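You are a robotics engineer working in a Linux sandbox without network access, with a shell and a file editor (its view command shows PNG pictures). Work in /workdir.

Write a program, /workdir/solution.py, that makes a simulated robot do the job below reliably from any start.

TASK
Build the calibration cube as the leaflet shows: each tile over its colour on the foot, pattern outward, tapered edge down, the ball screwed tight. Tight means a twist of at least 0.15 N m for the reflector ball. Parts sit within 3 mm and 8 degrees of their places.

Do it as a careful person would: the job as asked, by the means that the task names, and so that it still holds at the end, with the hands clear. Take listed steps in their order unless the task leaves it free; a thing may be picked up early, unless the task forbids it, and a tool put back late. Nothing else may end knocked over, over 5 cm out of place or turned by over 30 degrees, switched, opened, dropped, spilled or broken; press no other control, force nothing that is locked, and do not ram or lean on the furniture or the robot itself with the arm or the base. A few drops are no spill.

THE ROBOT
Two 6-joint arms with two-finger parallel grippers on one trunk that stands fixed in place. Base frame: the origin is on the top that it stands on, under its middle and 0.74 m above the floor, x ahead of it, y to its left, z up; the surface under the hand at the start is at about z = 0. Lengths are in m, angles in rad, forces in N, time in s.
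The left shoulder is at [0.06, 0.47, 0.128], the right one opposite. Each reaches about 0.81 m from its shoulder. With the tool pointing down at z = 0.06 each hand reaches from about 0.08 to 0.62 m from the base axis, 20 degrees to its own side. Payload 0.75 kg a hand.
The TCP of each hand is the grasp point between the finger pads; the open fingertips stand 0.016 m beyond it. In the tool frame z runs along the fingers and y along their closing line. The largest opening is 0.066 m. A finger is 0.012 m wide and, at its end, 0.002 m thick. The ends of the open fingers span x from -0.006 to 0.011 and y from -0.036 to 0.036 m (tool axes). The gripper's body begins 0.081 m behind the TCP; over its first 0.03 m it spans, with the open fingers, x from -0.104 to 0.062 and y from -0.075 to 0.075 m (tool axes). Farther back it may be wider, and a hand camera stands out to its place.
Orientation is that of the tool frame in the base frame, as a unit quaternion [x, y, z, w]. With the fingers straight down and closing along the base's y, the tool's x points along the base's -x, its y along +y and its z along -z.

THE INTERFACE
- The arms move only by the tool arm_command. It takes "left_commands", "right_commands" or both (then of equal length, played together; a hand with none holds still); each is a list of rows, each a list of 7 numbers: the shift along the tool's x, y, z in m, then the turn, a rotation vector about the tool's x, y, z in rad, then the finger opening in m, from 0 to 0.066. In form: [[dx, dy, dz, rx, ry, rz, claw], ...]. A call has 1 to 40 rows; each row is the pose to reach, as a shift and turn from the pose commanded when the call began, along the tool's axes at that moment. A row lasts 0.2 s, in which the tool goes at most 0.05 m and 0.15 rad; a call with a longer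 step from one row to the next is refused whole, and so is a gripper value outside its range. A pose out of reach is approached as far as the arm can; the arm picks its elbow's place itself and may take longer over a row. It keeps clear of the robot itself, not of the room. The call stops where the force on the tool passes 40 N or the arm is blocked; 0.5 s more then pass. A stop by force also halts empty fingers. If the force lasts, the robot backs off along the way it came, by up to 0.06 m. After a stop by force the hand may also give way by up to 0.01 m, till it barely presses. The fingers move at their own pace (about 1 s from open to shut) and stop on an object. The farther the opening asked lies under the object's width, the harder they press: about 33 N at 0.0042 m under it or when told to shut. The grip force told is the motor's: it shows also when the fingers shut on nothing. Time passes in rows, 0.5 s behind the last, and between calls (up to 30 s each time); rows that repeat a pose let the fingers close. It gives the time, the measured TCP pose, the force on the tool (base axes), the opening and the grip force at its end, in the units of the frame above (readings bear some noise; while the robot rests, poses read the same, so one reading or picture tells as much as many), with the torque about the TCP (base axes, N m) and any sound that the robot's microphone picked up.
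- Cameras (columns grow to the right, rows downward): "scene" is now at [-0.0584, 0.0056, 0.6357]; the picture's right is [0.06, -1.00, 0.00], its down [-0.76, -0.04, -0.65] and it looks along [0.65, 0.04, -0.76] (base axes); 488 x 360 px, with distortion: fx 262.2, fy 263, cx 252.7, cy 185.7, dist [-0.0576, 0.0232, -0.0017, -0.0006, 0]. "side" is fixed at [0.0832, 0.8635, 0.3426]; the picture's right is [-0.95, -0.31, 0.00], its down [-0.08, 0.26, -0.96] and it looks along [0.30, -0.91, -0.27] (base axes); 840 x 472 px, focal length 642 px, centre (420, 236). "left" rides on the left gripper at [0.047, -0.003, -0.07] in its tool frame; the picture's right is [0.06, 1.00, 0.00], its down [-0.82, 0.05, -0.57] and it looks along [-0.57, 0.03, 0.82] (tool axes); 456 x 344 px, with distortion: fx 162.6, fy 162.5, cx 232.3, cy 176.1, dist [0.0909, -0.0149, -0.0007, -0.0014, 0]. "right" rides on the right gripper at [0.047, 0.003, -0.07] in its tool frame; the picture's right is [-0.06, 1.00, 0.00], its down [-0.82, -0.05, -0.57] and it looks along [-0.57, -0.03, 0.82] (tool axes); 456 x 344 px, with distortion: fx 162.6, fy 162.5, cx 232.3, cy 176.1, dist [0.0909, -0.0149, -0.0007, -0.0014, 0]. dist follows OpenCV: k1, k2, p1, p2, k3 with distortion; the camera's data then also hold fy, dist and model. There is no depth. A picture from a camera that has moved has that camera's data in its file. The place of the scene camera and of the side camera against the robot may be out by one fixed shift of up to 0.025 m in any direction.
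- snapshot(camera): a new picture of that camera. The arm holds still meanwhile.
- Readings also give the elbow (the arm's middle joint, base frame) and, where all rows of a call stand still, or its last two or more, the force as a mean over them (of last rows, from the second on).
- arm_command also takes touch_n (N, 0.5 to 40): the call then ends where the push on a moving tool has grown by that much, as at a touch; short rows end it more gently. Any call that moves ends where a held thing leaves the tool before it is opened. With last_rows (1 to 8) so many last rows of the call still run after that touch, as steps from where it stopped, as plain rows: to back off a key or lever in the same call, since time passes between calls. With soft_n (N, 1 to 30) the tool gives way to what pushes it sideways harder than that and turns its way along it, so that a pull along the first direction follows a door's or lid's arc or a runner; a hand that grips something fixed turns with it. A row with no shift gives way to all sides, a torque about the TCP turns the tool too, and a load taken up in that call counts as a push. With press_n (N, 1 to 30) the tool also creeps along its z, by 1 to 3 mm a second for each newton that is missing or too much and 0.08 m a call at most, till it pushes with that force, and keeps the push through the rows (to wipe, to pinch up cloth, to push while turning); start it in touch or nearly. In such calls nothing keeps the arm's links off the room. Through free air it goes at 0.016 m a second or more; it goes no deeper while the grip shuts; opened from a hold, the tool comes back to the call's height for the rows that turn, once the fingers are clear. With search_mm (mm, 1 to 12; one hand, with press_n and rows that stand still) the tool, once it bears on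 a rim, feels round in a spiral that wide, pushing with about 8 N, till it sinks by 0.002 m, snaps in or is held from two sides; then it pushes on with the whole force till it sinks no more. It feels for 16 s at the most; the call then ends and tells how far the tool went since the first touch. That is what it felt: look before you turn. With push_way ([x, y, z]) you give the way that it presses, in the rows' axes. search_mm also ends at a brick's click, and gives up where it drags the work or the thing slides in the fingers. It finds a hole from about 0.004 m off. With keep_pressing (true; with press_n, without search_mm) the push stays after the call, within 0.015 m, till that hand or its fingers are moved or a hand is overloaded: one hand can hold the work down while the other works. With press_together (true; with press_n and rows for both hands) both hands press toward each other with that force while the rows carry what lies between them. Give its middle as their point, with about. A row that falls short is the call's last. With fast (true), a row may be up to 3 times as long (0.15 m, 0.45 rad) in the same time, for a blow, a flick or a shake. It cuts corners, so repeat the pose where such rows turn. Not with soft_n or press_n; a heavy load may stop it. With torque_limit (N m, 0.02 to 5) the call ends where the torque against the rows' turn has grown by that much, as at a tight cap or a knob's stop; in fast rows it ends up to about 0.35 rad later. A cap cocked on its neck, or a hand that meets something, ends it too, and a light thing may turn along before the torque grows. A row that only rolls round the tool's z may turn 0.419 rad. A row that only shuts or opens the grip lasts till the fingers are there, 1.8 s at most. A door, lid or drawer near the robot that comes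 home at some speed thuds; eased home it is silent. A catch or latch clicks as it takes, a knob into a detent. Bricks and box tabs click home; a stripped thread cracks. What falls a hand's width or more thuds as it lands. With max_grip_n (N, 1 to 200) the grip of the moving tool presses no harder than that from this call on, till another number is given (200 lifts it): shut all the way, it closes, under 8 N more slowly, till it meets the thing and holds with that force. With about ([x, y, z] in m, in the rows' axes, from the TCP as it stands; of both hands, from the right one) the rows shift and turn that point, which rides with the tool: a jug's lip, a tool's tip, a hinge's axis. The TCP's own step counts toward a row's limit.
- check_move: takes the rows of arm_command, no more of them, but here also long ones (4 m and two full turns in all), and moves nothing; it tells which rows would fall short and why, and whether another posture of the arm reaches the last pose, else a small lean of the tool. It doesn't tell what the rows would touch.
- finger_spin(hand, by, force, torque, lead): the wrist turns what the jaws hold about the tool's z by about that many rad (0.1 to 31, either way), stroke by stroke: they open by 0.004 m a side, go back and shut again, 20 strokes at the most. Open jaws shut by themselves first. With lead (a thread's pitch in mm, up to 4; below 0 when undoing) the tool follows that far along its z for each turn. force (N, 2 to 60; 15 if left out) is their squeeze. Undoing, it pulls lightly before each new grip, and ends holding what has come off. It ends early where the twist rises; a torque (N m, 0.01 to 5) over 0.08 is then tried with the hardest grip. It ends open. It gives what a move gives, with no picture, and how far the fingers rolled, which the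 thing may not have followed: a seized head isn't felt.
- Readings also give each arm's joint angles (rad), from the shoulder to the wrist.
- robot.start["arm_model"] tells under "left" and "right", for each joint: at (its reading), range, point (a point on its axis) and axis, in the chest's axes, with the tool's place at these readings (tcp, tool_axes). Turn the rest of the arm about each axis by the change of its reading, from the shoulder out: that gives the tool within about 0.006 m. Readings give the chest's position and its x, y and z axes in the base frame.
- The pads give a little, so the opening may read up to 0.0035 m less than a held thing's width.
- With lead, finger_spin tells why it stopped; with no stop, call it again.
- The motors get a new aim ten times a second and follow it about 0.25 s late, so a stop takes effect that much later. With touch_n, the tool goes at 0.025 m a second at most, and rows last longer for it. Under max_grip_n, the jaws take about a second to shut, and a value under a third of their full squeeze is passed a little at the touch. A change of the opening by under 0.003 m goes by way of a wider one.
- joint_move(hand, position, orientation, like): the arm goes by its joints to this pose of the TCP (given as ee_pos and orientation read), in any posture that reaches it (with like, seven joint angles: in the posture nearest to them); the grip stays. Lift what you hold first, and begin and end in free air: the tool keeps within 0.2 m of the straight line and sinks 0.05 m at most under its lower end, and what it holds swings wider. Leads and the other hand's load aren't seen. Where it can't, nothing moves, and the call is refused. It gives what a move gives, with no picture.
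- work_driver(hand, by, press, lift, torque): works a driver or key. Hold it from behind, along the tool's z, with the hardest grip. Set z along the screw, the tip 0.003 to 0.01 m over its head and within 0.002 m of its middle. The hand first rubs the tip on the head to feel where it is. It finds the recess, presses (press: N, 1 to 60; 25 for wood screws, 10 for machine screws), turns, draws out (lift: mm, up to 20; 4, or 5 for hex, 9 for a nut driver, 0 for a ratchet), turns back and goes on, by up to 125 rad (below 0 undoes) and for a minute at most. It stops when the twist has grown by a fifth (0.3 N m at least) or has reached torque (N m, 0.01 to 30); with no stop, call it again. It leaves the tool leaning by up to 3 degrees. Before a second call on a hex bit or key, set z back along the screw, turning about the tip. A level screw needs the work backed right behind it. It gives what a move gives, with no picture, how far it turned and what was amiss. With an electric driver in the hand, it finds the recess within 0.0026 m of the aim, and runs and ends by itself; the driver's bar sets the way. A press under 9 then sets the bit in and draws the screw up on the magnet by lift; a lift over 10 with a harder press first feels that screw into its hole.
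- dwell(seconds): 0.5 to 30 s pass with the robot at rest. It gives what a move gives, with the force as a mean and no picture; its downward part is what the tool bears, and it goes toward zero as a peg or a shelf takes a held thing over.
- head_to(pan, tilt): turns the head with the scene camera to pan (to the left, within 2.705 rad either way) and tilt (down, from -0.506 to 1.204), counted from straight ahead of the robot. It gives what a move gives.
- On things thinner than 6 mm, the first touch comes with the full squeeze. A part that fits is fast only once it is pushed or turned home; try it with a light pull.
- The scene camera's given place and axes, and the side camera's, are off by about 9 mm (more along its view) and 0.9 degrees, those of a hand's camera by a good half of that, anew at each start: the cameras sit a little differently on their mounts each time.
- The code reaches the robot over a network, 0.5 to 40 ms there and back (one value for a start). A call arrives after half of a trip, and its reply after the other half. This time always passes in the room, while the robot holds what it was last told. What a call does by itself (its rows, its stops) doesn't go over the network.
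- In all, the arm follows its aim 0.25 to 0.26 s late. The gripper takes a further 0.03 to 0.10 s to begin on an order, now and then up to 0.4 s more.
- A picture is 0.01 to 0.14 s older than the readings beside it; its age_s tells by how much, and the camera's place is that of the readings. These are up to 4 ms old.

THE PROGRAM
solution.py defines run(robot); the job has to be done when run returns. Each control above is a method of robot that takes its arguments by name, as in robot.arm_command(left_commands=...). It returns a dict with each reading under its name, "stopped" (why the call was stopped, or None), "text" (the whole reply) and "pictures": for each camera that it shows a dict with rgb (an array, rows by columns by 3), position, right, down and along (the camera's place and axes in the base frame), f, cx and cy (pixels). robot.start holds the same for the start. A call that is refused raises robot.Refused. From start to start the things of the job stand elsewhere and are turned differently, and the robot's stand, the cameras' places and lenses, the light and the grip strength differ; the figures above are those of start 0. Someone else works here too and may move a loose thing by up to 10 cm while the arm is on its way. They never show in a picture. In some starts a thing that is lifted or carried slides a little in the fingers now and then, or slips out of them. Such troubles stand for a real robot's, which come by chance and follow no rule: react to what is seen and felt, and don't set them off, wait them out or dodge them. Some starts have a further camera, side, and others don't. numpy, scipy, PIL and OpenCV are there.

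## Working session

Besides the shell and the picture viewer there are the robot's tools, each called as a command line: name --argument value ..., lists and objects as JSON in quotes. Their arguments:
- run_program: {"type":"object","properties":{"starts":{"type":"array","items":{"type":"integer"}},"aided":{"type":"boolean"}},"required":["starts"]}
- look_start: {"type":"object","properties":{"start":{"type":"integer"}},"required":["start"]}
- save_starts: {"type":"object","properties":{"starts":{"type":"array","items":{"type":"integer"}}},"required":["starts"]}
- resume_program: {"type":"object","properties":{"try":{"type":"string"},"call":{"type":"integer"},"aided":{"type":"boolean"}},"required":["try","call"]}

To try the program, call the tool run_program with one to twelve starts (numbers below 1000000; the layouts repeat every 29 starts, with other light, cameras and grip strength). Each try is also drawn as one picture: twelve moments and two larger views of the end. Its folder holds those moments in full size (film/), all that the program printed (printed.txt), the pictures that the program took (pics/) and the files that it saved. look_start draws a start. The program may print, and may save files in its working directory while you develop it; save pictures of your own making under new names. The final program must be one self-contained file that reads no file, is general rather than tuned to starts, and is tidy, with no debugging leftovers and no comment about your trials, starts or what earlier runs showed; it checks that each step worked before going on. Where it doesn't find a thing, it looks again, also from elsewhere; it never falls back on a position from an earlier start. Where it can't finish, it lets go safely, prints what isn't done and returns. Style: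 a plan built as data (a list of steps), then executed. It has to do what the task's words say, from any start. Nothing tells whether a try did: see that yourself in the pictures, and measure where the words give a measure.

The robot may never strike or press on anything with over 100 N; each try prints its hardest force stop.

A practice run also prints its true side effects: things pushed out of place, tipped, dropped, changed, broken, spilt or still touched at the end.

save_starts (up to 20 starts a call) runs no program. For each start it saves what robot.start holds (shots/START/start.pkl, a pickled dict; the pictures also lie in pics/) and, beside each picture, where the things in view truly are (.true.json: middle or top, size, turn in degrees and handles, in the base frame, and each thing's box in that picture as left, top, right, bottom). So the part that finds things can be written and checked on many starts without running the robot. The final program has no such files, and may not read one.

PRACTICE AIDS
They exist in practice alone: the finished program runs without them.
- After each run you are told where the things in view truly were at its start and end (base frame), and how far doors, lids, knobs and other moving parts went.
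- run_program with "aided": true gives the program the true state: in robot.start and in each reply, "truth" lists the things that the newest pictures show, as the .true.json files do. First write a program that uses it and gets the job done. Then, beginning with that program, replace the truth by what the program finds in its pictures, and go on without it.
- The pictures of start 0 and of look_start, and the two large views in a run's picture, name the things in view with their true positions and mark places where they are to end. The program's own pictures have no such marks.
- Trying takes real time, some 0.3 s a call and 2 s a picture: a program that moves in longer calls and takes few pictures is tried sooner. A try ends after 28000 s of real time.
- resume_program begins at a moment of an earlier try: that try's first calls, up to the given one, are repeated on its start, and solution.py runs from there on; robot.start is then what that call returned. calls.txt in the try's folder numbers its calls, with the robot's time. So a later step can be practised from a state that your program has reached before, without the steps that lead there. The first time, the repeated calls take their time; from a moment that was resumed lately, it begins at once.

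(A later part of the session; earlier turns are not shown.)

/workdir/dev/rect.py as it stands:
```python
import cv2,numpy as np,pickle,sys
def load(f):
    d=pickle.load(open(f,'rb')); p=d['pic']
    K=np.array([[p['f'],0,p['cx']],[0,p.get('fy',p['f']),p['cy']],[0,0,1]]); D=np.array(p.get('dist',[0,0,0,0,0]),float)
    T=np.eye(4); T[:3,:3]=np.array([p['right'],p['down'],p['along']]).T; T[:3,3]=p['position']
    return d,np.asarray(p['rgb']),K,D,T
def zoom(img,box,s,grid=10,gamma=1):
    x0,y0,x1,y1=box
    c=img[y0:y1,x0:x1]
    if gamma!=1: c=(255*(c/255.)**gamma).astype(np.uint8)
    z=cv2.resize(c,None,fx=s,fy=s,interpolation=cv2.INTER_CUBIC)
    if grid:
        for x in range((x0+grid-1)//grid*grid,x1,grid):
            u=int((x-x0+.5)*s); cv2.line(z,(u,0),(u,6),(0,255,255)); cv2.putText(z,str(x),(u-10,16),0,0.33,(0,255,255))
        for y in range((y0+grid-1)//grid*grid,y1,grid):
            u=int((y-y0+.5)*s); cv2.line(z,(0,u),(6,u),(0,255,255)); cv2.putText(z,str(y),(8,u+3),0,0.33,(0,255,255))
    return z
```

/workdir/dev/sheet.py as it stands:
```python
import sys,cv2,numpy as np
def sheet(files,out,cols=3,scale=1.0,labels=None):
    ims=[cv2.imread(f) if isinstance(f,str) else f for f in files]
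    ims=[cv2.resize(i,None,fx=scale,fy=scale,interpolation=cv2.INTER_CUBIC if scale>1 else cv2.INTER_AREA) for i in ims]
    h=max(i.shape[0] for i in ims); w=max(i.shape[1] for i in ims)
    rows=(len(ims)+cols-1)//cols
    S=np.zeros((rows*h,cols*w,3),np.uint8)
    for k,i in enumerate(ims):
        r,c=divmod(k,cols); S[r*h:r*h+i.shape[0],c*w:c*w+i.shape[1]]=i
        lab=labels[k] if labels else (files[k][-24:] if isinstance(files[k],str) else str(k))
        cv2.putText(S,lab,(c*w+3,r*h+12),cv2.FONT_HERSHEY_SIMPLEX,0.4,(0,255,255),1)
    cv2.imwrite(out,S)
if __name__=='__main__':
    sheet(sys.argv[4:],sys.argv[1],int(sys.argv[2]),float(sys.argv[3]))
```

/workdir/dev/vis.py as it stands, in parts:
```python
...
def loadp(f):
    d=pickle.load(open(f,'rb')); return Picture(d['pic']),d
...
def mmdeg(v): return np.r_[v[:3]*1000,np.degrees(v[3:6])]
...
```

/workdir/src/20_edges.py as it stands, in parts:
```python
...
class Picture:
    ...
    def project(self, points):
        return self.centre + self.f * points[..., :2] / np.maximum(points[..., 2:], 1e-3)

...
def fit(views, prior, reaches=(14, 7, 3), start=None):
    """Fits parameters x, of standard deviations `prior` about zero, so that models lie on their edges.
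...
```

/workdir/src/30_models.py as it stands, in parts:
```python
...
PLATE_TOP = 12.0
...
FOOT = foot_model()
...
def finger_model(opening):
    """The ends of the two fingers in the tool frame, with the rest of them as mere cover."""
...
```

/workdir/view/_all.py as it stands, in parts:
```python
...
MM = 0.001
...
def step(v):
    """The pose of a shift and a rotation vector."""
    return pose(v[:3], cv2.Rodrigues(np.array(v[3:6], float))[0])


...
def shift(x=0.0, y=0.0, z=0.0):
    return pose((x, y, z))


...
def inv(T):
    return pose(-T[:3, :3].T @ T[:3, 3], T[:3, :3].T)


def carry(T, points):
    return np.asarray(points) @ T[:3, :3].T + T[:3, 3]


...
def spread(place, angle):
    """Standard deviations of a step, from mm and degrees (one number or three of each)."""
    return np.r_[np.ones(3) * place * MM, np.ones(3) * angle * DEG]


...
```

View /workdir/view/a.png

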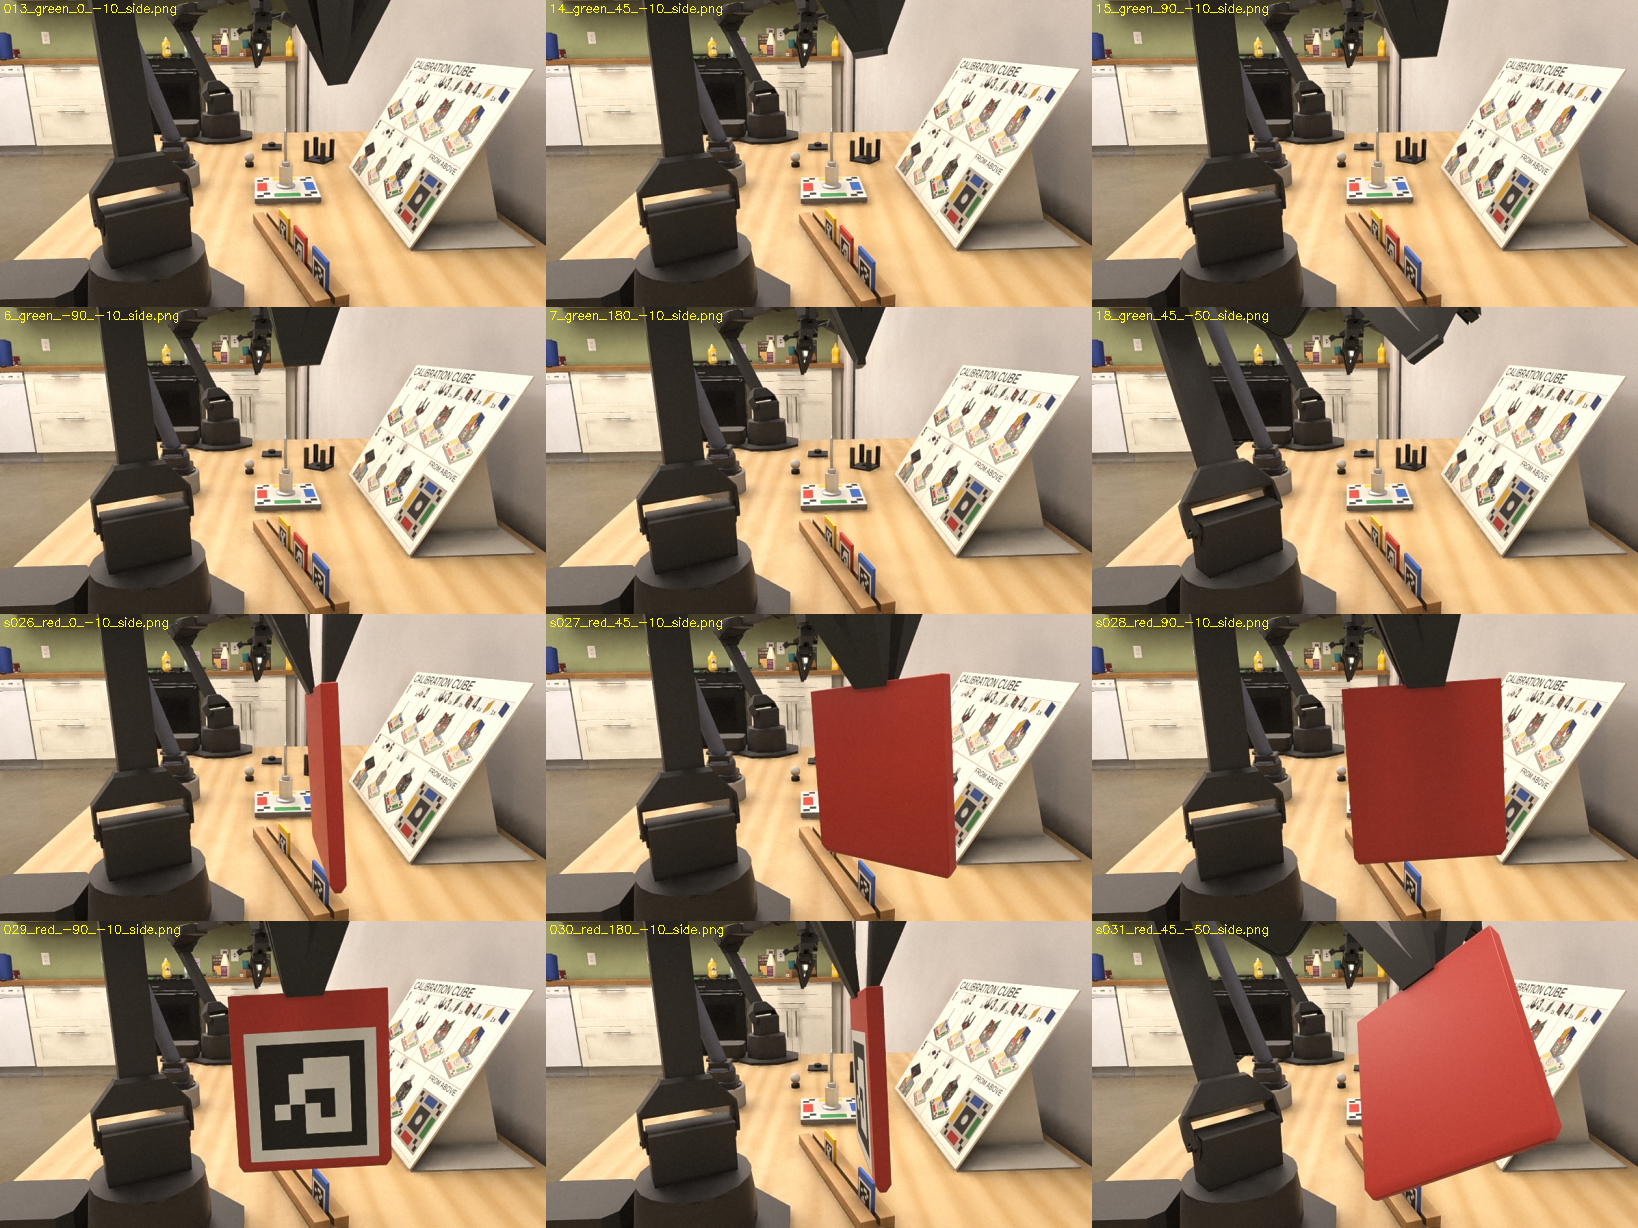

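```bash
cd /workdir/runs/008_start1 && python3 ../../dev/sheet.py ../../view/a.png 4 0.95 s00[89]*right.png s01[0129]*right.png s02[0-5]*right.png s03[23]*right.png; python3 - <<'E'
import pickle,glob
for f in sorted(glob.glob('s0*.pkl')):
    d=pickle.load(open(f,'rb'))
    t={x['name']:x for x in d['truth'] or []}
    s=f+' w=%.4f '%d['width']+str(d['tool'][:3,3].round(4))
    for n in ('green marker tile','red marker tile'):
        if n in t: s+=' | %s %s %s'%(n[:3],t[n]['centre'],t[n].get('foot_top_z'))
    print(s)
print(t)
E
```

```text
s000_calib_right.pkl w=0.0659 [ 0.2001 -0.3005  0.2499] | gre [0.204, -0.247, 0.031] [0.006, 0.056] | red [0.239, -0.374, 0.031] [0.006, 0.056]
s001_foot_right.pkl w=0.0659 [ 0.2388 -0.0747  0.2192] | gre [0.204, -0.247, 0.031] [0.006, 0.056] | red [0.239, -0.374, 0.031] [0.006, 0.056]
s002_key_right.pkl w=0.0659 [ 0.2391 -0.0853  0.1525] | gre [0.204, -0.247, 0.031] [0.006, 0.056] | red [0.239, -0.374, 0.031] [0.006, 0.056]
s003_key_right.pkl w=0.0659 [ 0.2394 -0.0876  0.1038] | gre [0.204, -0.247, 0.031] [0.006, 0.056] | red [0.239, -0.374, 0.031] [0.006, 0.056]
s004_key_right.pkl w=0.0659 [ 0.2387 -0.0728  0.0929] | gre [0.204, -0.247, 0.031] [0.006, 0.056] | red [0.239, -0.374, 0.031] [0.006, 0.056]
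s005_key_right.pkl w=0.0659 [ 0.2389 -0.0719  0.0842] | gre [0.204, -0.247, 0.031] [0.006, 0.056] | red [0.239, -0.374, 0.031] [0.006, 0.056]
s006_key_right.pkl w=0.0659 [ 0.2392 -0.0701  0.0695] | gre [0.204, -0.247, 0.031] [0.006, 0.056] | red [0.239, -0.374, 0.031] [0.006, 0.056]
s007_key_right.pkl w=0.0659 [ 0.2374 -0.0744  0.1203] | gre [0.204, -0.247, 0.031] [0.006, 0.056] | red [0.239, -0.374, 0.031] [0.006, 0.056]
s008_green_right.pkl w=0.0659 [ 0.1849 -0.2532  0.1147] | gre [0.204, -0.247, 0.031] [0.006, 0.056] | red [0.239, -0.374, 0.031] [0.006, 0.056]
s009_green_right.pkl w=0.0659 [ 0.1901 -0.2568  0.0897] | gre [0.204, -0.247, 0.031] [0.006, 0.056] | red [0.239, -0.374, 0.031] [0.006, 0.056]
s010_green_right.pkl w=0.0561 [ 0.211  -0.2483  0.0847] | gre [0.204, -0.247, 0.031] [0.006, 0.056] | red [0.239, -0.374, 0.031] [0.006, 0.056]
s011_pre_right.pkl w=0.0561 [ 0.2116 -0.2474  0.0654] | gre [0.204, -0.247, 0.031] [0.006, 0.056] | red [0.239, -0.374, 0.031] [0.006, 0.056]
s012_shut_right.pkl w=0.0422 [ 0.2115 -0.2474  0.0654] | gre [0.204, -0.247, 0.031] [0.006, 0.056] | red [0.239, -0.374, 0.031] [0.006, 0.056]
s013_green_0_-10_side.pkl w=0.0000 [ 0.2176 -0.7149  0.3059] | gre [0.355, -0.915, 0.038] [0.013, 0.063] | red [0.238, -0.374, 0.031] [0.006, 0.056]
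s014_green_45_-10_side.pkl w=0.0000 [ 0.1994 -0.764   0.3191] | gre [0.363, -0.93, 0.022] [0.0, 0.043] | red [0.238, -0.374, 0.031] [0.006, 0.056]
s015_green_90_-10_side.pkl w=0.0000 [ 0.1993 -0.7649  0.3189] | gre [0.363, -0.93, 0.022] [0.0, 0.043] | red [0.238, -0.374, 0.031] [0.006, 0.056]
s016_green_-90_-10_side.pkl w=0.0000 [ 0.1994 -0.7659  0.3192] | gre [0.363, -0.93, 0.022] [0.0, 0.043] | red [0.238, -0.374, 0.031] [0.006, 0.056]
s017_green_180_-10_side.pkl w=0.0000 [ 0.1992 -0.7659  0.3191] | gre [0.363, -0.93, 0.022] [0.0, 0.043] | red [0.238, -0.374, 0.031] [0.006, 0.056]
s018_green_45_-50_side.pkl w=0.0000 [ 0.2017 -0.7669  0.3178] | gre [0.363, -0.93, 0.022] [0.0, 0.043] | red [0.238, -0.374, 0.031] [0.006, 0.056]
s019_green_held_right.pkl w=0.0000 [ 0.2017 -0.7669  0.3178] | gre [0.363, -0.93, 0.022] [0.0, 0.043] | red [0.238, -0.374, 0.031] [0.006, 0.056]
s020_back_right.pkl w=0.0000 [ 0.2102 -0.2502  0.0843] | gre [0.363, -0.93, 0.022] [0.0, 0.043] | red [0.238, -0.374, 0.031] [0.006, 0.056]
s021_red_right.pkl w=0.0655 [ 0.2191 -0.3787  0.1163] | gre [0.363, -0.93, 0.022] [0.0, 0.043] | red [0.238, -0.374, 0.031] [0.006, 0.056]
s022_red_right.pkl w=0.0655 [ 0.2193 -0.3851  0.0886] | gre [0.363, -0.93, 0.022] [0.0, 0.043] | red [0.238, -0.374, 0.031] [0.006, 0.056]
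s023_red_right.pkl w=0.0199 [ 0.2396 -0.3803  0.0839] | gre [0.363, -0.93, 0.022] [0.0, 0.043] | red [0.238, -0.374, 0.031] [0.006, 0.056]
s024_pre_right.pkl w=0.0199 [ 0.2393 -0.38    0.0647] | gre [0.363, -0.93, 0.022] [0.0, 0.043] | red [0.238, -0.374, 0.031] [0.006, 0.056]
s025_shut_right.pkl w=0.0027 [ 0.2394 -0.38    0.0646] | gre [0.363, -0.93, 0.022] [0.0, 0.043] | red [0.239, -0.374, 0.031] [0.006, 0.056]
s026_red_0_-10_side.pkl w=0.0027 [ 0.1998 -0.7668  0.3134] | gre [0.363, -0.93, 0.022] [0.0, 0.043] | red [0.202, -0.782, 0.271] [0.243, 0.299]
s027_red_45_-10_side.pkl w=0.0027 [ 0.1999 -0.7693  0.3148] | gre [0.363, -0.93, 0.022] [0.0, 0.043] | red [0.204, -0.784, 0.273] [0.245, 0.301]
s028_red_90_-10_side.pkl w=0.0027 [ 0.2003 -0.7689  0.3148] | gre [0.363, -0.93, 0.022] [0.0, 0.043] | red [0.205, -0.781, 0.272] [0.246, 0.299]
s029_red_-90_-10_side.pkl w=0.0027 [ 0.1992 -0.7691  0.3149] | gre [0.363, -0.93, 0.022] [0.0, 0.043] | red [0.199, -0.782, 0.272] [0.246, 0.298]
s030_red_180_-10_side.pkl w=0.0027 [ 0.2    -0.7689  0.3145] | gre [0.363, -0.93, 0.022] [0.0, 0.043] | red [0.202, -0.779, 0.272] [0.244, 0.3]
s031_red_45_-50_side.pkl w=0.0027 [ 0.2009 -0.7703  0.314 ] | gre [0.363, -0.93, 0.022] [0.0, 0.043] | red [0.203, -0.805, 0.283] [0.253, 0.313]
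s032_red_held_right.pkl w=0.0027 [ 0.2009 -0.7703  0.314 ] | gre [0.363, -0.93, 0.022] [0.0, 0.043] | red [0.203, -0.805, 0.283] [0.253, 0.312]
s033_back_right.pkl w=0.0000 [ 0.2347 -0.3865  0.0855] | gre [0.363, -0.93, 0.022] [0.0, 0.043] | red [0.247, -1.037, 0.002] [0.0, 0.004]
{'cube frame': {'name': 'cube frame', 'centre': [0.342, 0.166, 0.028], 'size': [0.059, 0.059, 0.056], 'yaw': 143.0, 'tilt': 0, 'foot_top_z': [0.0, 0.056]}, 'red marker tile': {'name': 'red marker tile', 'centre': [0.247, -1.037, 0.002], 'size': [0.043, 0.004, 0.05], 'yaw': 160.0, 'tilt': 90, 'foot_top_z': [0.0, 0.004]}, 'green marker tile': {'name': 'green marker tile', 'centre': [0.363, -0.93, 0.022], 'size': [0.043, 0.004, 0.05], 'yaw': -179.0, 'tilt': 90, 'foot_top_z': [0.0, 0.043]}, 'blue marker tile': {'name': 'blue marker tile', 'centre': [0.256, -0.438, 0.031], 'size': [0.043, 0.004, 0.05], 'yaw': -74.0, 'tilt': 0, 'foot_top_z': [0.006, 0.056]}, 'yellow marker tile': {'name': 'yellow marker tile', 'centre': [0.22, -0.311, 0.031], 'size': [0.043, 0.004, 0.05], 'yaw': -74.0, 'tilt': 0, 'foot_top_z': [0.006, 0.056]}, 'cube lid': {'name': 'cube lid', 'centre': [0.221, 0.302, 0.009], 'size': [0.059, 0.059, 0.019], 'yaw': -93.0, 'tilt': 0, 'foot_top_z': [0.0, 0.019]}, 'reflector ball': {'name': 'reflector ball', 'centre': [0.159, 0.123, 0.019], 'size': [0.025, 0.025, 0.038], 'yaw': 57.0, 'tilt': 0, 'foot_top_z': [0.0, 0.038]}, 'tile holder': {'name': 'tile holder', 'centre': [0.228, -0.343, 0.009], 'size': [0.27, 0.044, 0.018], 'yaw': -74.0, 'tilt': 0, 'foot_top_z': [0.0, 0.018]}, 'target foot': {'name': 'target foot', 'centre': [0.238, -0.072, 0.069], 'size': [0.13, 0.13, 0.138], 'yaw': -90.0, 'tilt': 0, 'foot_top_z': [0.0, 0.139]}, 'calibration cube leaflet': {'name': 'calibration cube leaflet',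 'centre': [0.5, -0.126, 0.133], 'size': [0.42, 0.193, 0.265], 'yaw': -90.0, 'tilt': 0, 'foot_top_z': [0.0, 0.265]}}
```

View /workdir/view/a.png

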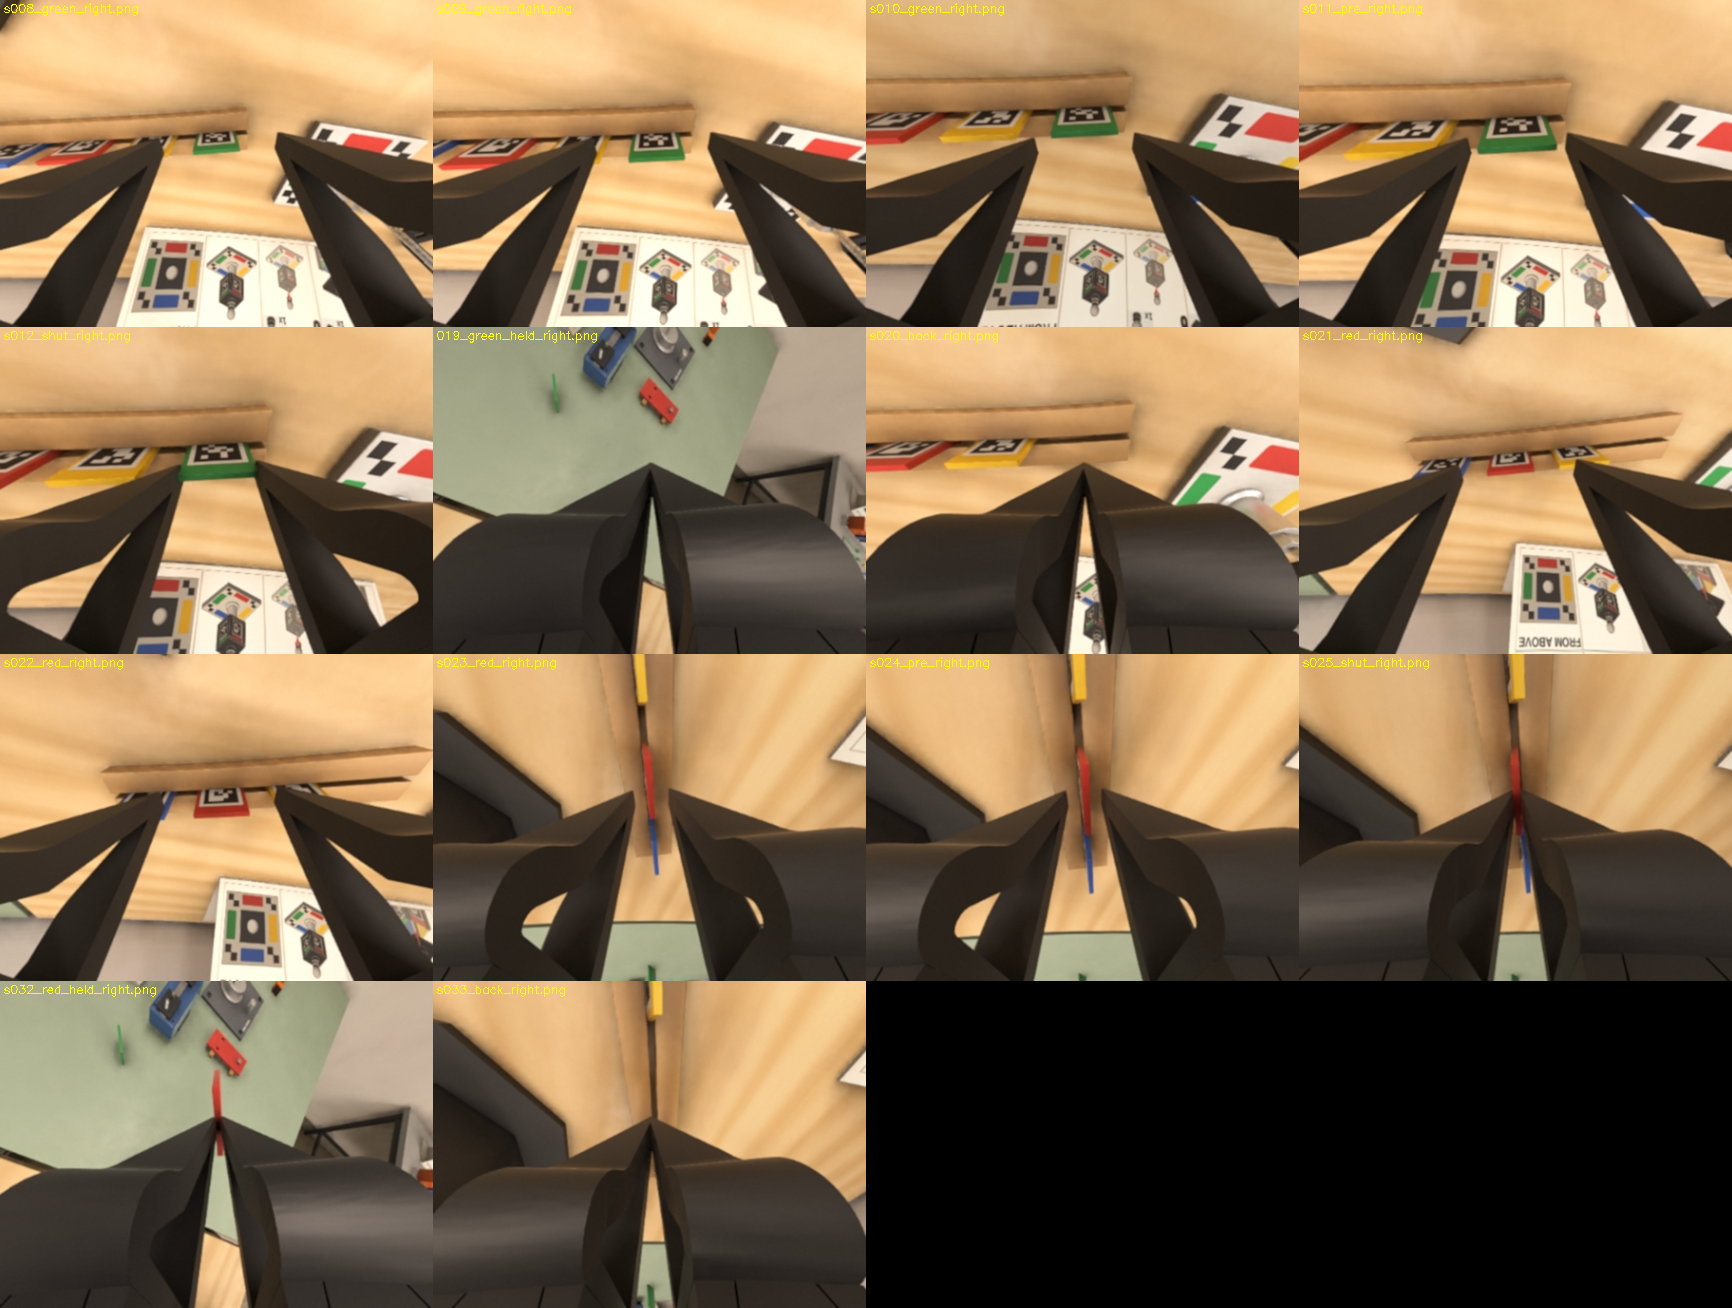

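```bash
cd /workdir && python3 - <<'E'
import sys; sys.path.insert(0,'dev')
from rect import *
from sheet import sheet
ims=[]
for f,box in (('s029_red_-90_-10',(330,70,630,410)),('s028_red_90_-10',(360,70,660,410)),('s030_red_180_-10',(380,80,680,420)),('s026_red_0_-10',(380,90,680,430))):
    d,img,K,D,T=load(f'runs/008_start1/{f}_side.pkl'); ims.append(zoom(img[...,::-1],box,3,20,0.8))
sheet(ims[:2],'view/a.png',2); sheet(ims[2:],'view/b.png',2); print(K,D,img.shape)
E
```

```text
[[642.5   0.  420. ]
 [  0.  642.5 236. ]
 [  0.    0.    1. ]] [0. 0. 0. 0. 0.] (472, 840, 3)
```

View /workdir/view/a.png

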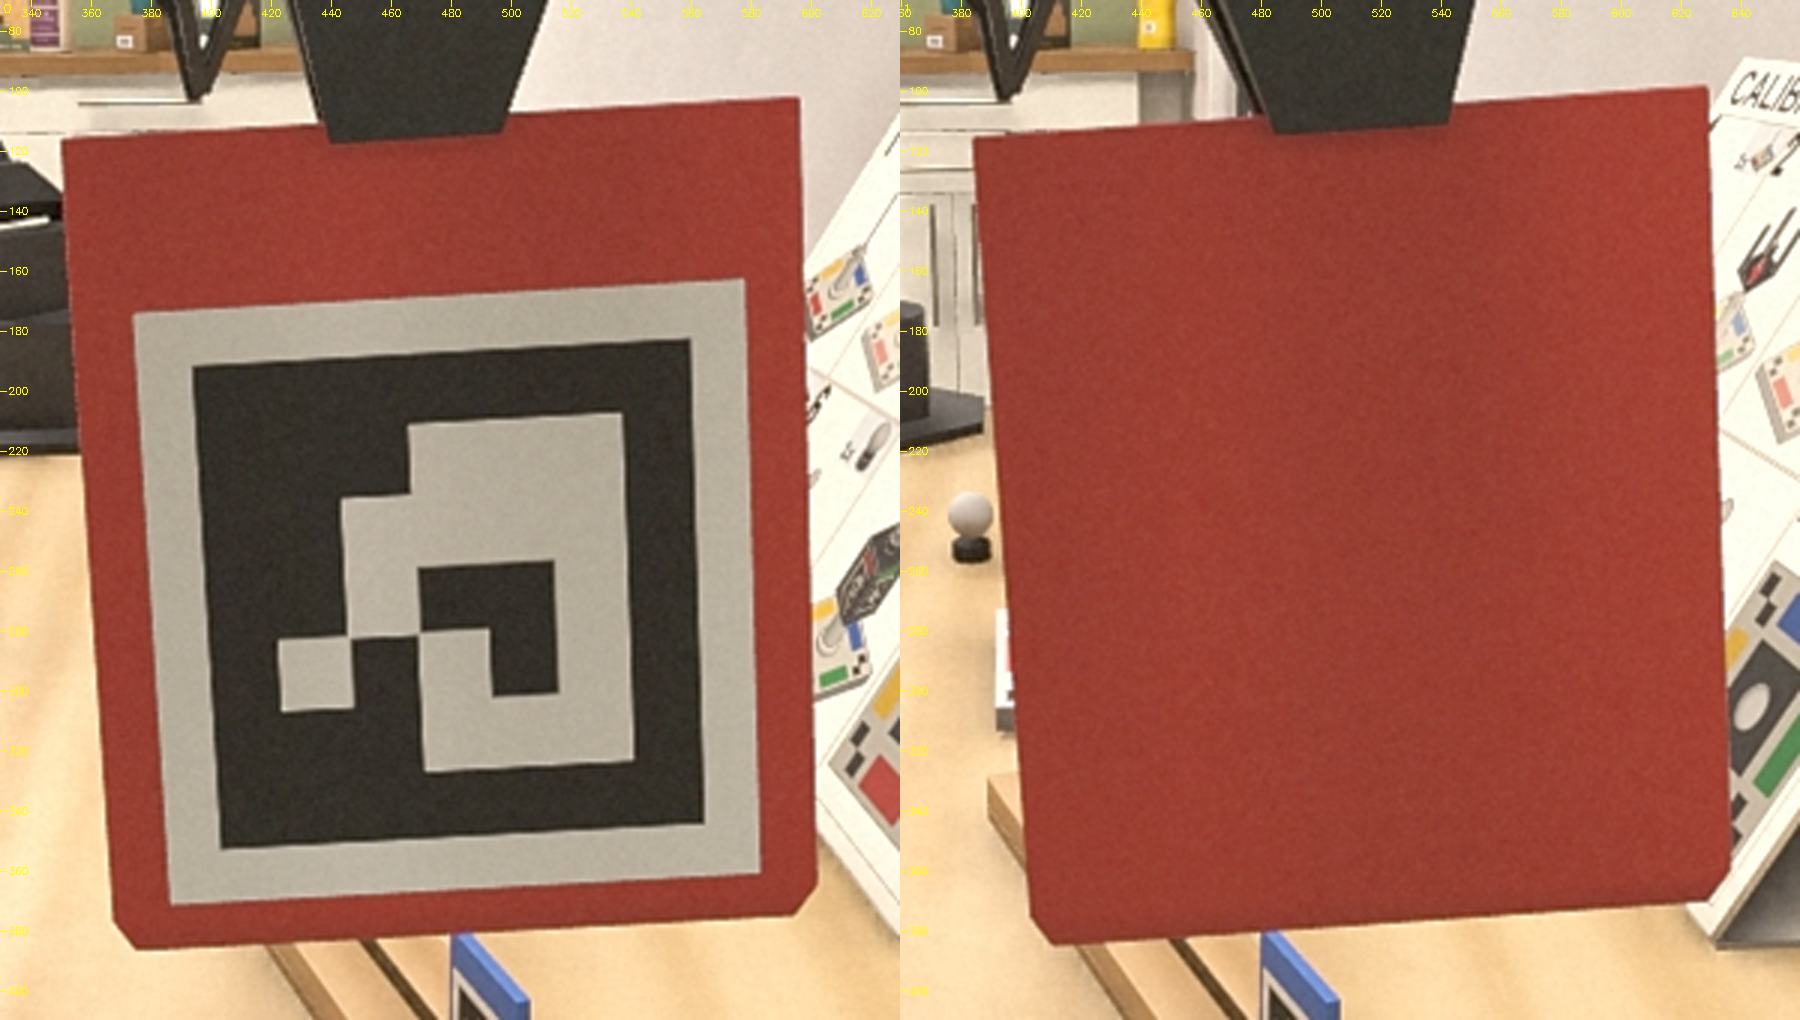

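View /workdir/view/b.png

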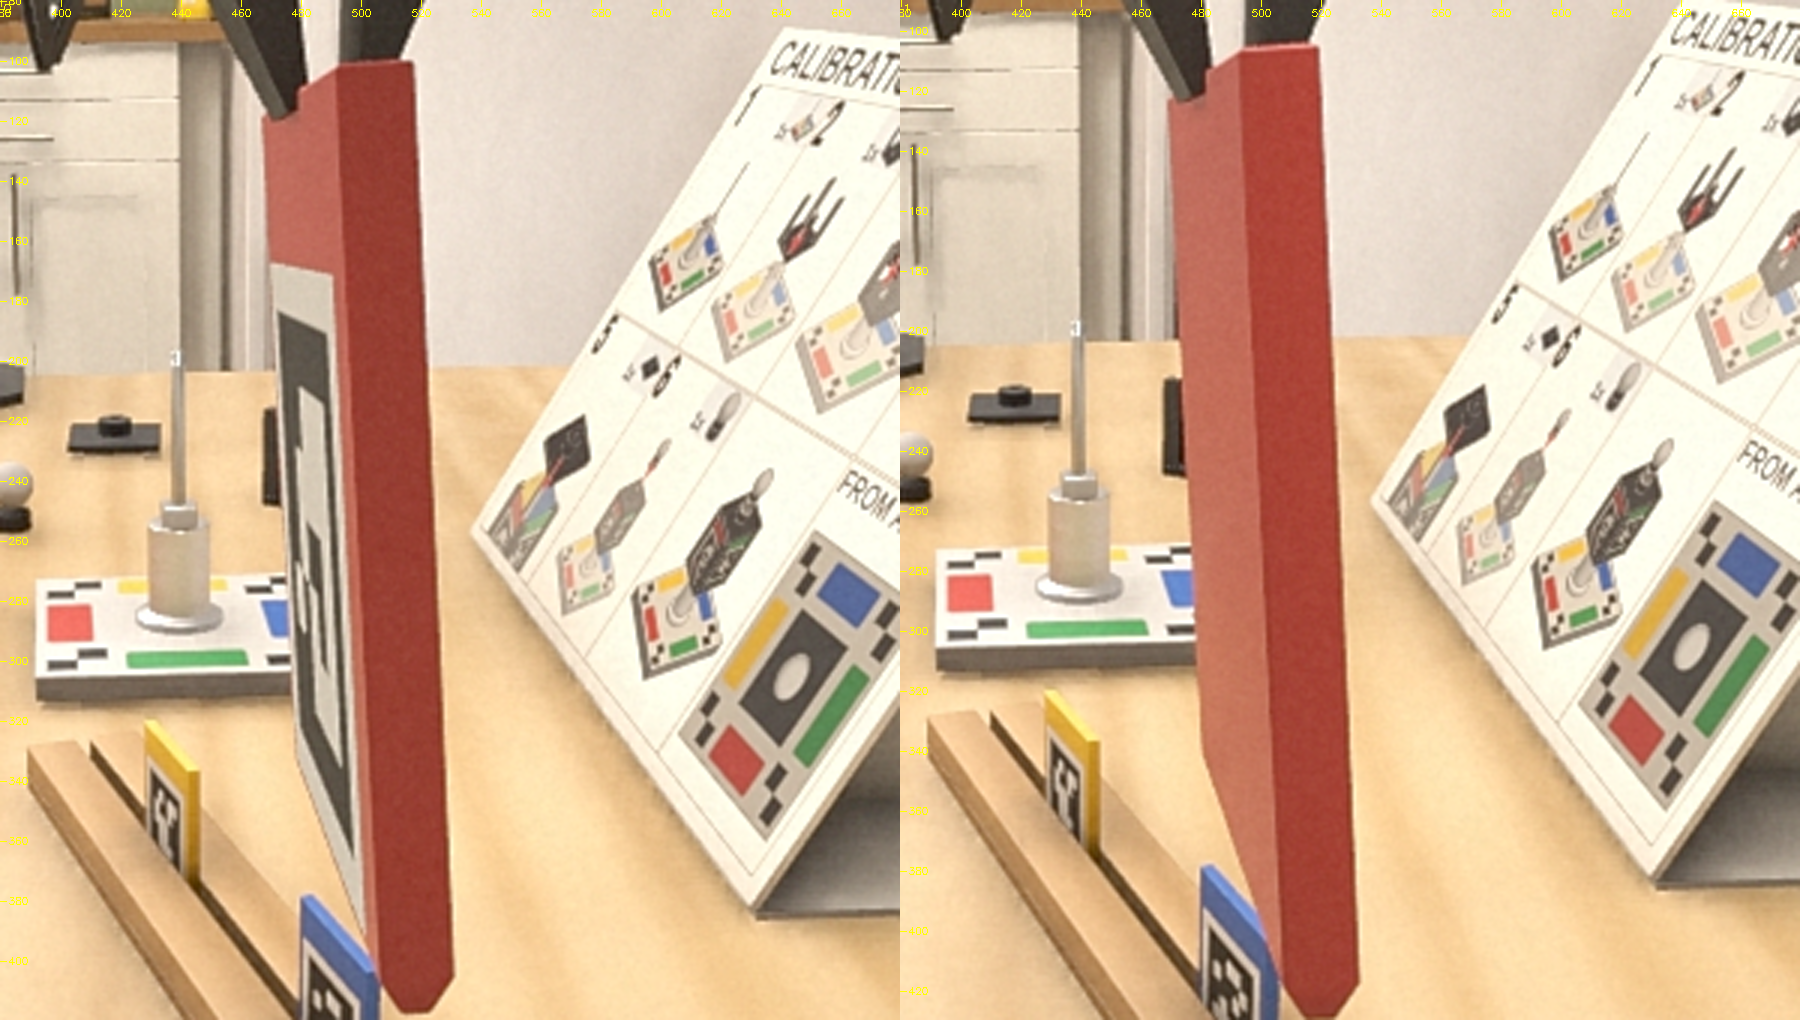

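```bash
cd /workdir && python3 - <<'E'
import sys; sys.path.insert(0,'dev')
from vis import *
from scipy.optimize import least_squares
K=np.array([[642.5,0,420],[0,642.5,236],[0,0,1]])
uv=np.array([(350.3,116.6),(595.5,102),(367.3,376.5),(602,364),(375,385.8),(594.5,374.3),(374,174),(577.5,162.3),(582.7,360.5),(386.3,371),(393.7,191.7),(559.5,182.5),(564,344),(403,352.5)])
def pts(p):
    cz,cy,w,b,zc=p
    return np.array([(2,-21.5,50),(2,21.5,50),(2,-21.5,cz),(2,21.5,cz),(0.7,-21.5+cy,0),(0.7,21.5-cy,0),(2,-w,zc+w),(2,w,zc+w),(2,w,zc-w),(2,-w,zc-w),(2,-b,zc+b),(2,b,zc+b),(2,b,zc-b),(2,-b,zc-b)])*MM
ok,r,t=cv2.solvePnP(pts([2,1.3,18,14.7,20.5]),uv,K,None)
def res(x): return (cv2.projectPoints(pts(x[6:]),x[:3],x[3:6],K,None)[0][:,0]-uv).ravel()
s=least_squares(res,np.r_[r.ravel(),t.ravel(),2,1.3,18,14.7,20.5]); print(s.x[6:],np.abs(s.fun).max())
for n in dir(cv2.aruco):
    if n.startswith('DICT'):
        det=cv2.aruco.ArucoDetector(cv2.aruco.getPredefinedDictionary(getattr(cv2.aruco,n)))
        c,i,_=det.detectMarkers(cv2.imread('runs/008_start1/s029_red_-90_-10_side.png'))
        if i is not None: print(n,i)
E
cd runs/008_start1; python3 ../../dev/sheet.py ../../view/a.png 3 1.3 s00[2-7]*right.png
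```

```text
[ 2.454  0.958 18.126 14.799 21.459] 1.1201980666843951
```

View /workdir/view/a.png

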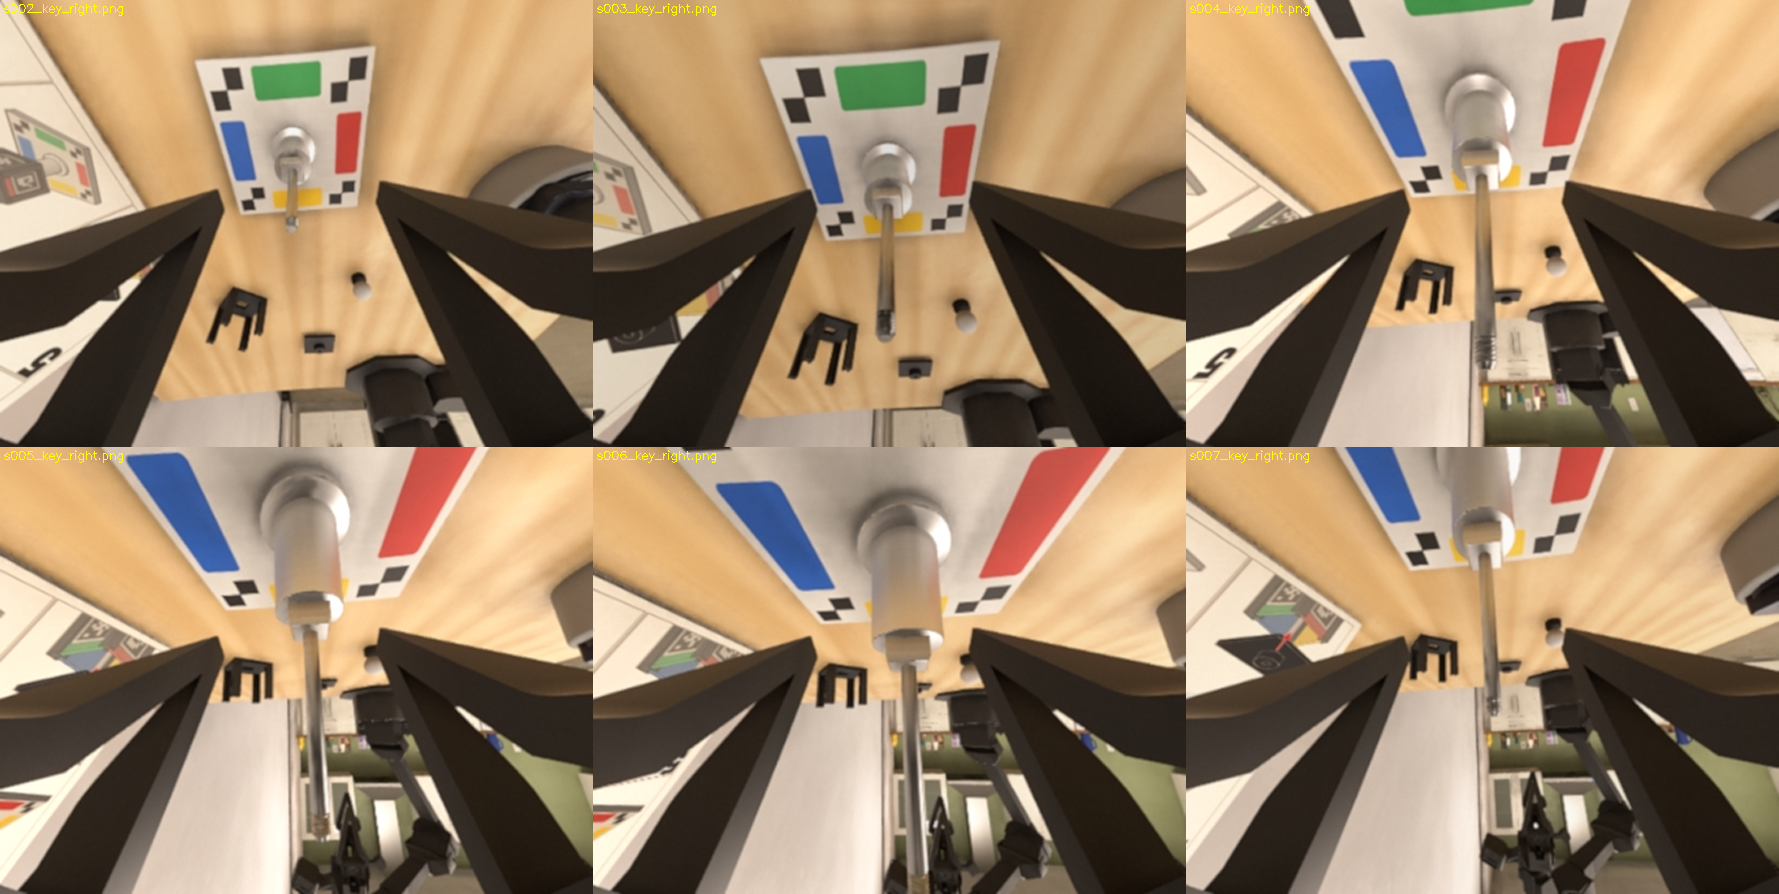

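```bash
cd /workdir && cat > dev/m_key.py <<'E'
import sys; sys.path.insert(0,'dev')
from vis import *
ims=[]
F=shift(.238,-.072,0)
for f in ['s004','s005','s006','s007']:
    pic,d=loadp(f'runs/008_start1/{f}_key_right.pkl'); C=inv(d['tool']@d['mount']); fm=(finger_model(d['width']),inv(d['mount']))
    r=fit(lambda x:[(pic,[(FOOT,C@F@step(x)),fm],1)],spread(10,2),(40,25,14,7,3)); T=C@F@step(r.x)
    print(f,mmdeg(r.x),r.agreeing,r.expected,r.rms,'cam in foot',inv(T)[:3,3]*1000)
    # wireframe
    z=4
    im=cv2.resize((255*(pic.rgb[...,::-1]/255)).astype(np.uint8),None,fx=z,fy=z,interpolation=cv2.INTER_CUBIC)
    def P(p): return ((pic.project(carry(T,np.array(p,float)*MM))+.5)*z-.5)
    def poly(p,c=(0,255,0)): cv2.polylines(im,[np.round(P(p)*16).astype(np.int32)],True,c,1,cv2.LINE_AA,4)
    a=np.linspace(0,6.283,60)
    ring=lambda r,h:np.c_[r*np.cos(a),r*np.sin(a),h+0*a]
    H,KT,K,RP,TOP=[float(v) for v in sys.argv[1:6]]
    poly(ring(20,PLATE_TOP)); poly(ring(20,PLATE_TOP+3));poly(ring(RP,PLATE_TOP+3)); poly(ring(RP,H)); poly(ring(3,KT)); poly(ring(3,TOP))
    for h in (H,KT): poly([(K,K,h),(K,-K,h),(-K,-K,h),(-K,K,h)],(0,0,255))
    c=P([(0,0,0),(0,0,140)]); x0=int(c[:,0].mean()-220); y0=int(max(c[0,1]-200,0))
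    ims.append(im[y0:int(c[1,1]+60),x0:x0+440])
sheet([i[:1400] for i in ims],'view/a.png',4)
E
python3 dev/m_key.py 60 68 7 14 139
```

```text
s004 [ 2.534 -1.923  0.907 -1.632 -0.753  0.953] [393] [405] 0.29999810931589743 cam in foot [ -4.671 -64.398 138.845]
s005 [-4.472  2.129  1.299 -1.036  0.073  2.012] [308] [316] 0.2925744008613388 cam in foot [ -0.516 -78.742 105.391]
s006 [-5.559  3.673  1.004 -0.873  0.286  2.19 ] [320] [332] 0.28517701825336794 cam in foot [  0.117 -78.441  89.701]
s007 [-2.396 -1.157  0.673 -1.484 -0.485  1.902] [225] [227] 0.28993289827820073 cam in foot [ -3.32  -79.472 141.889]
```

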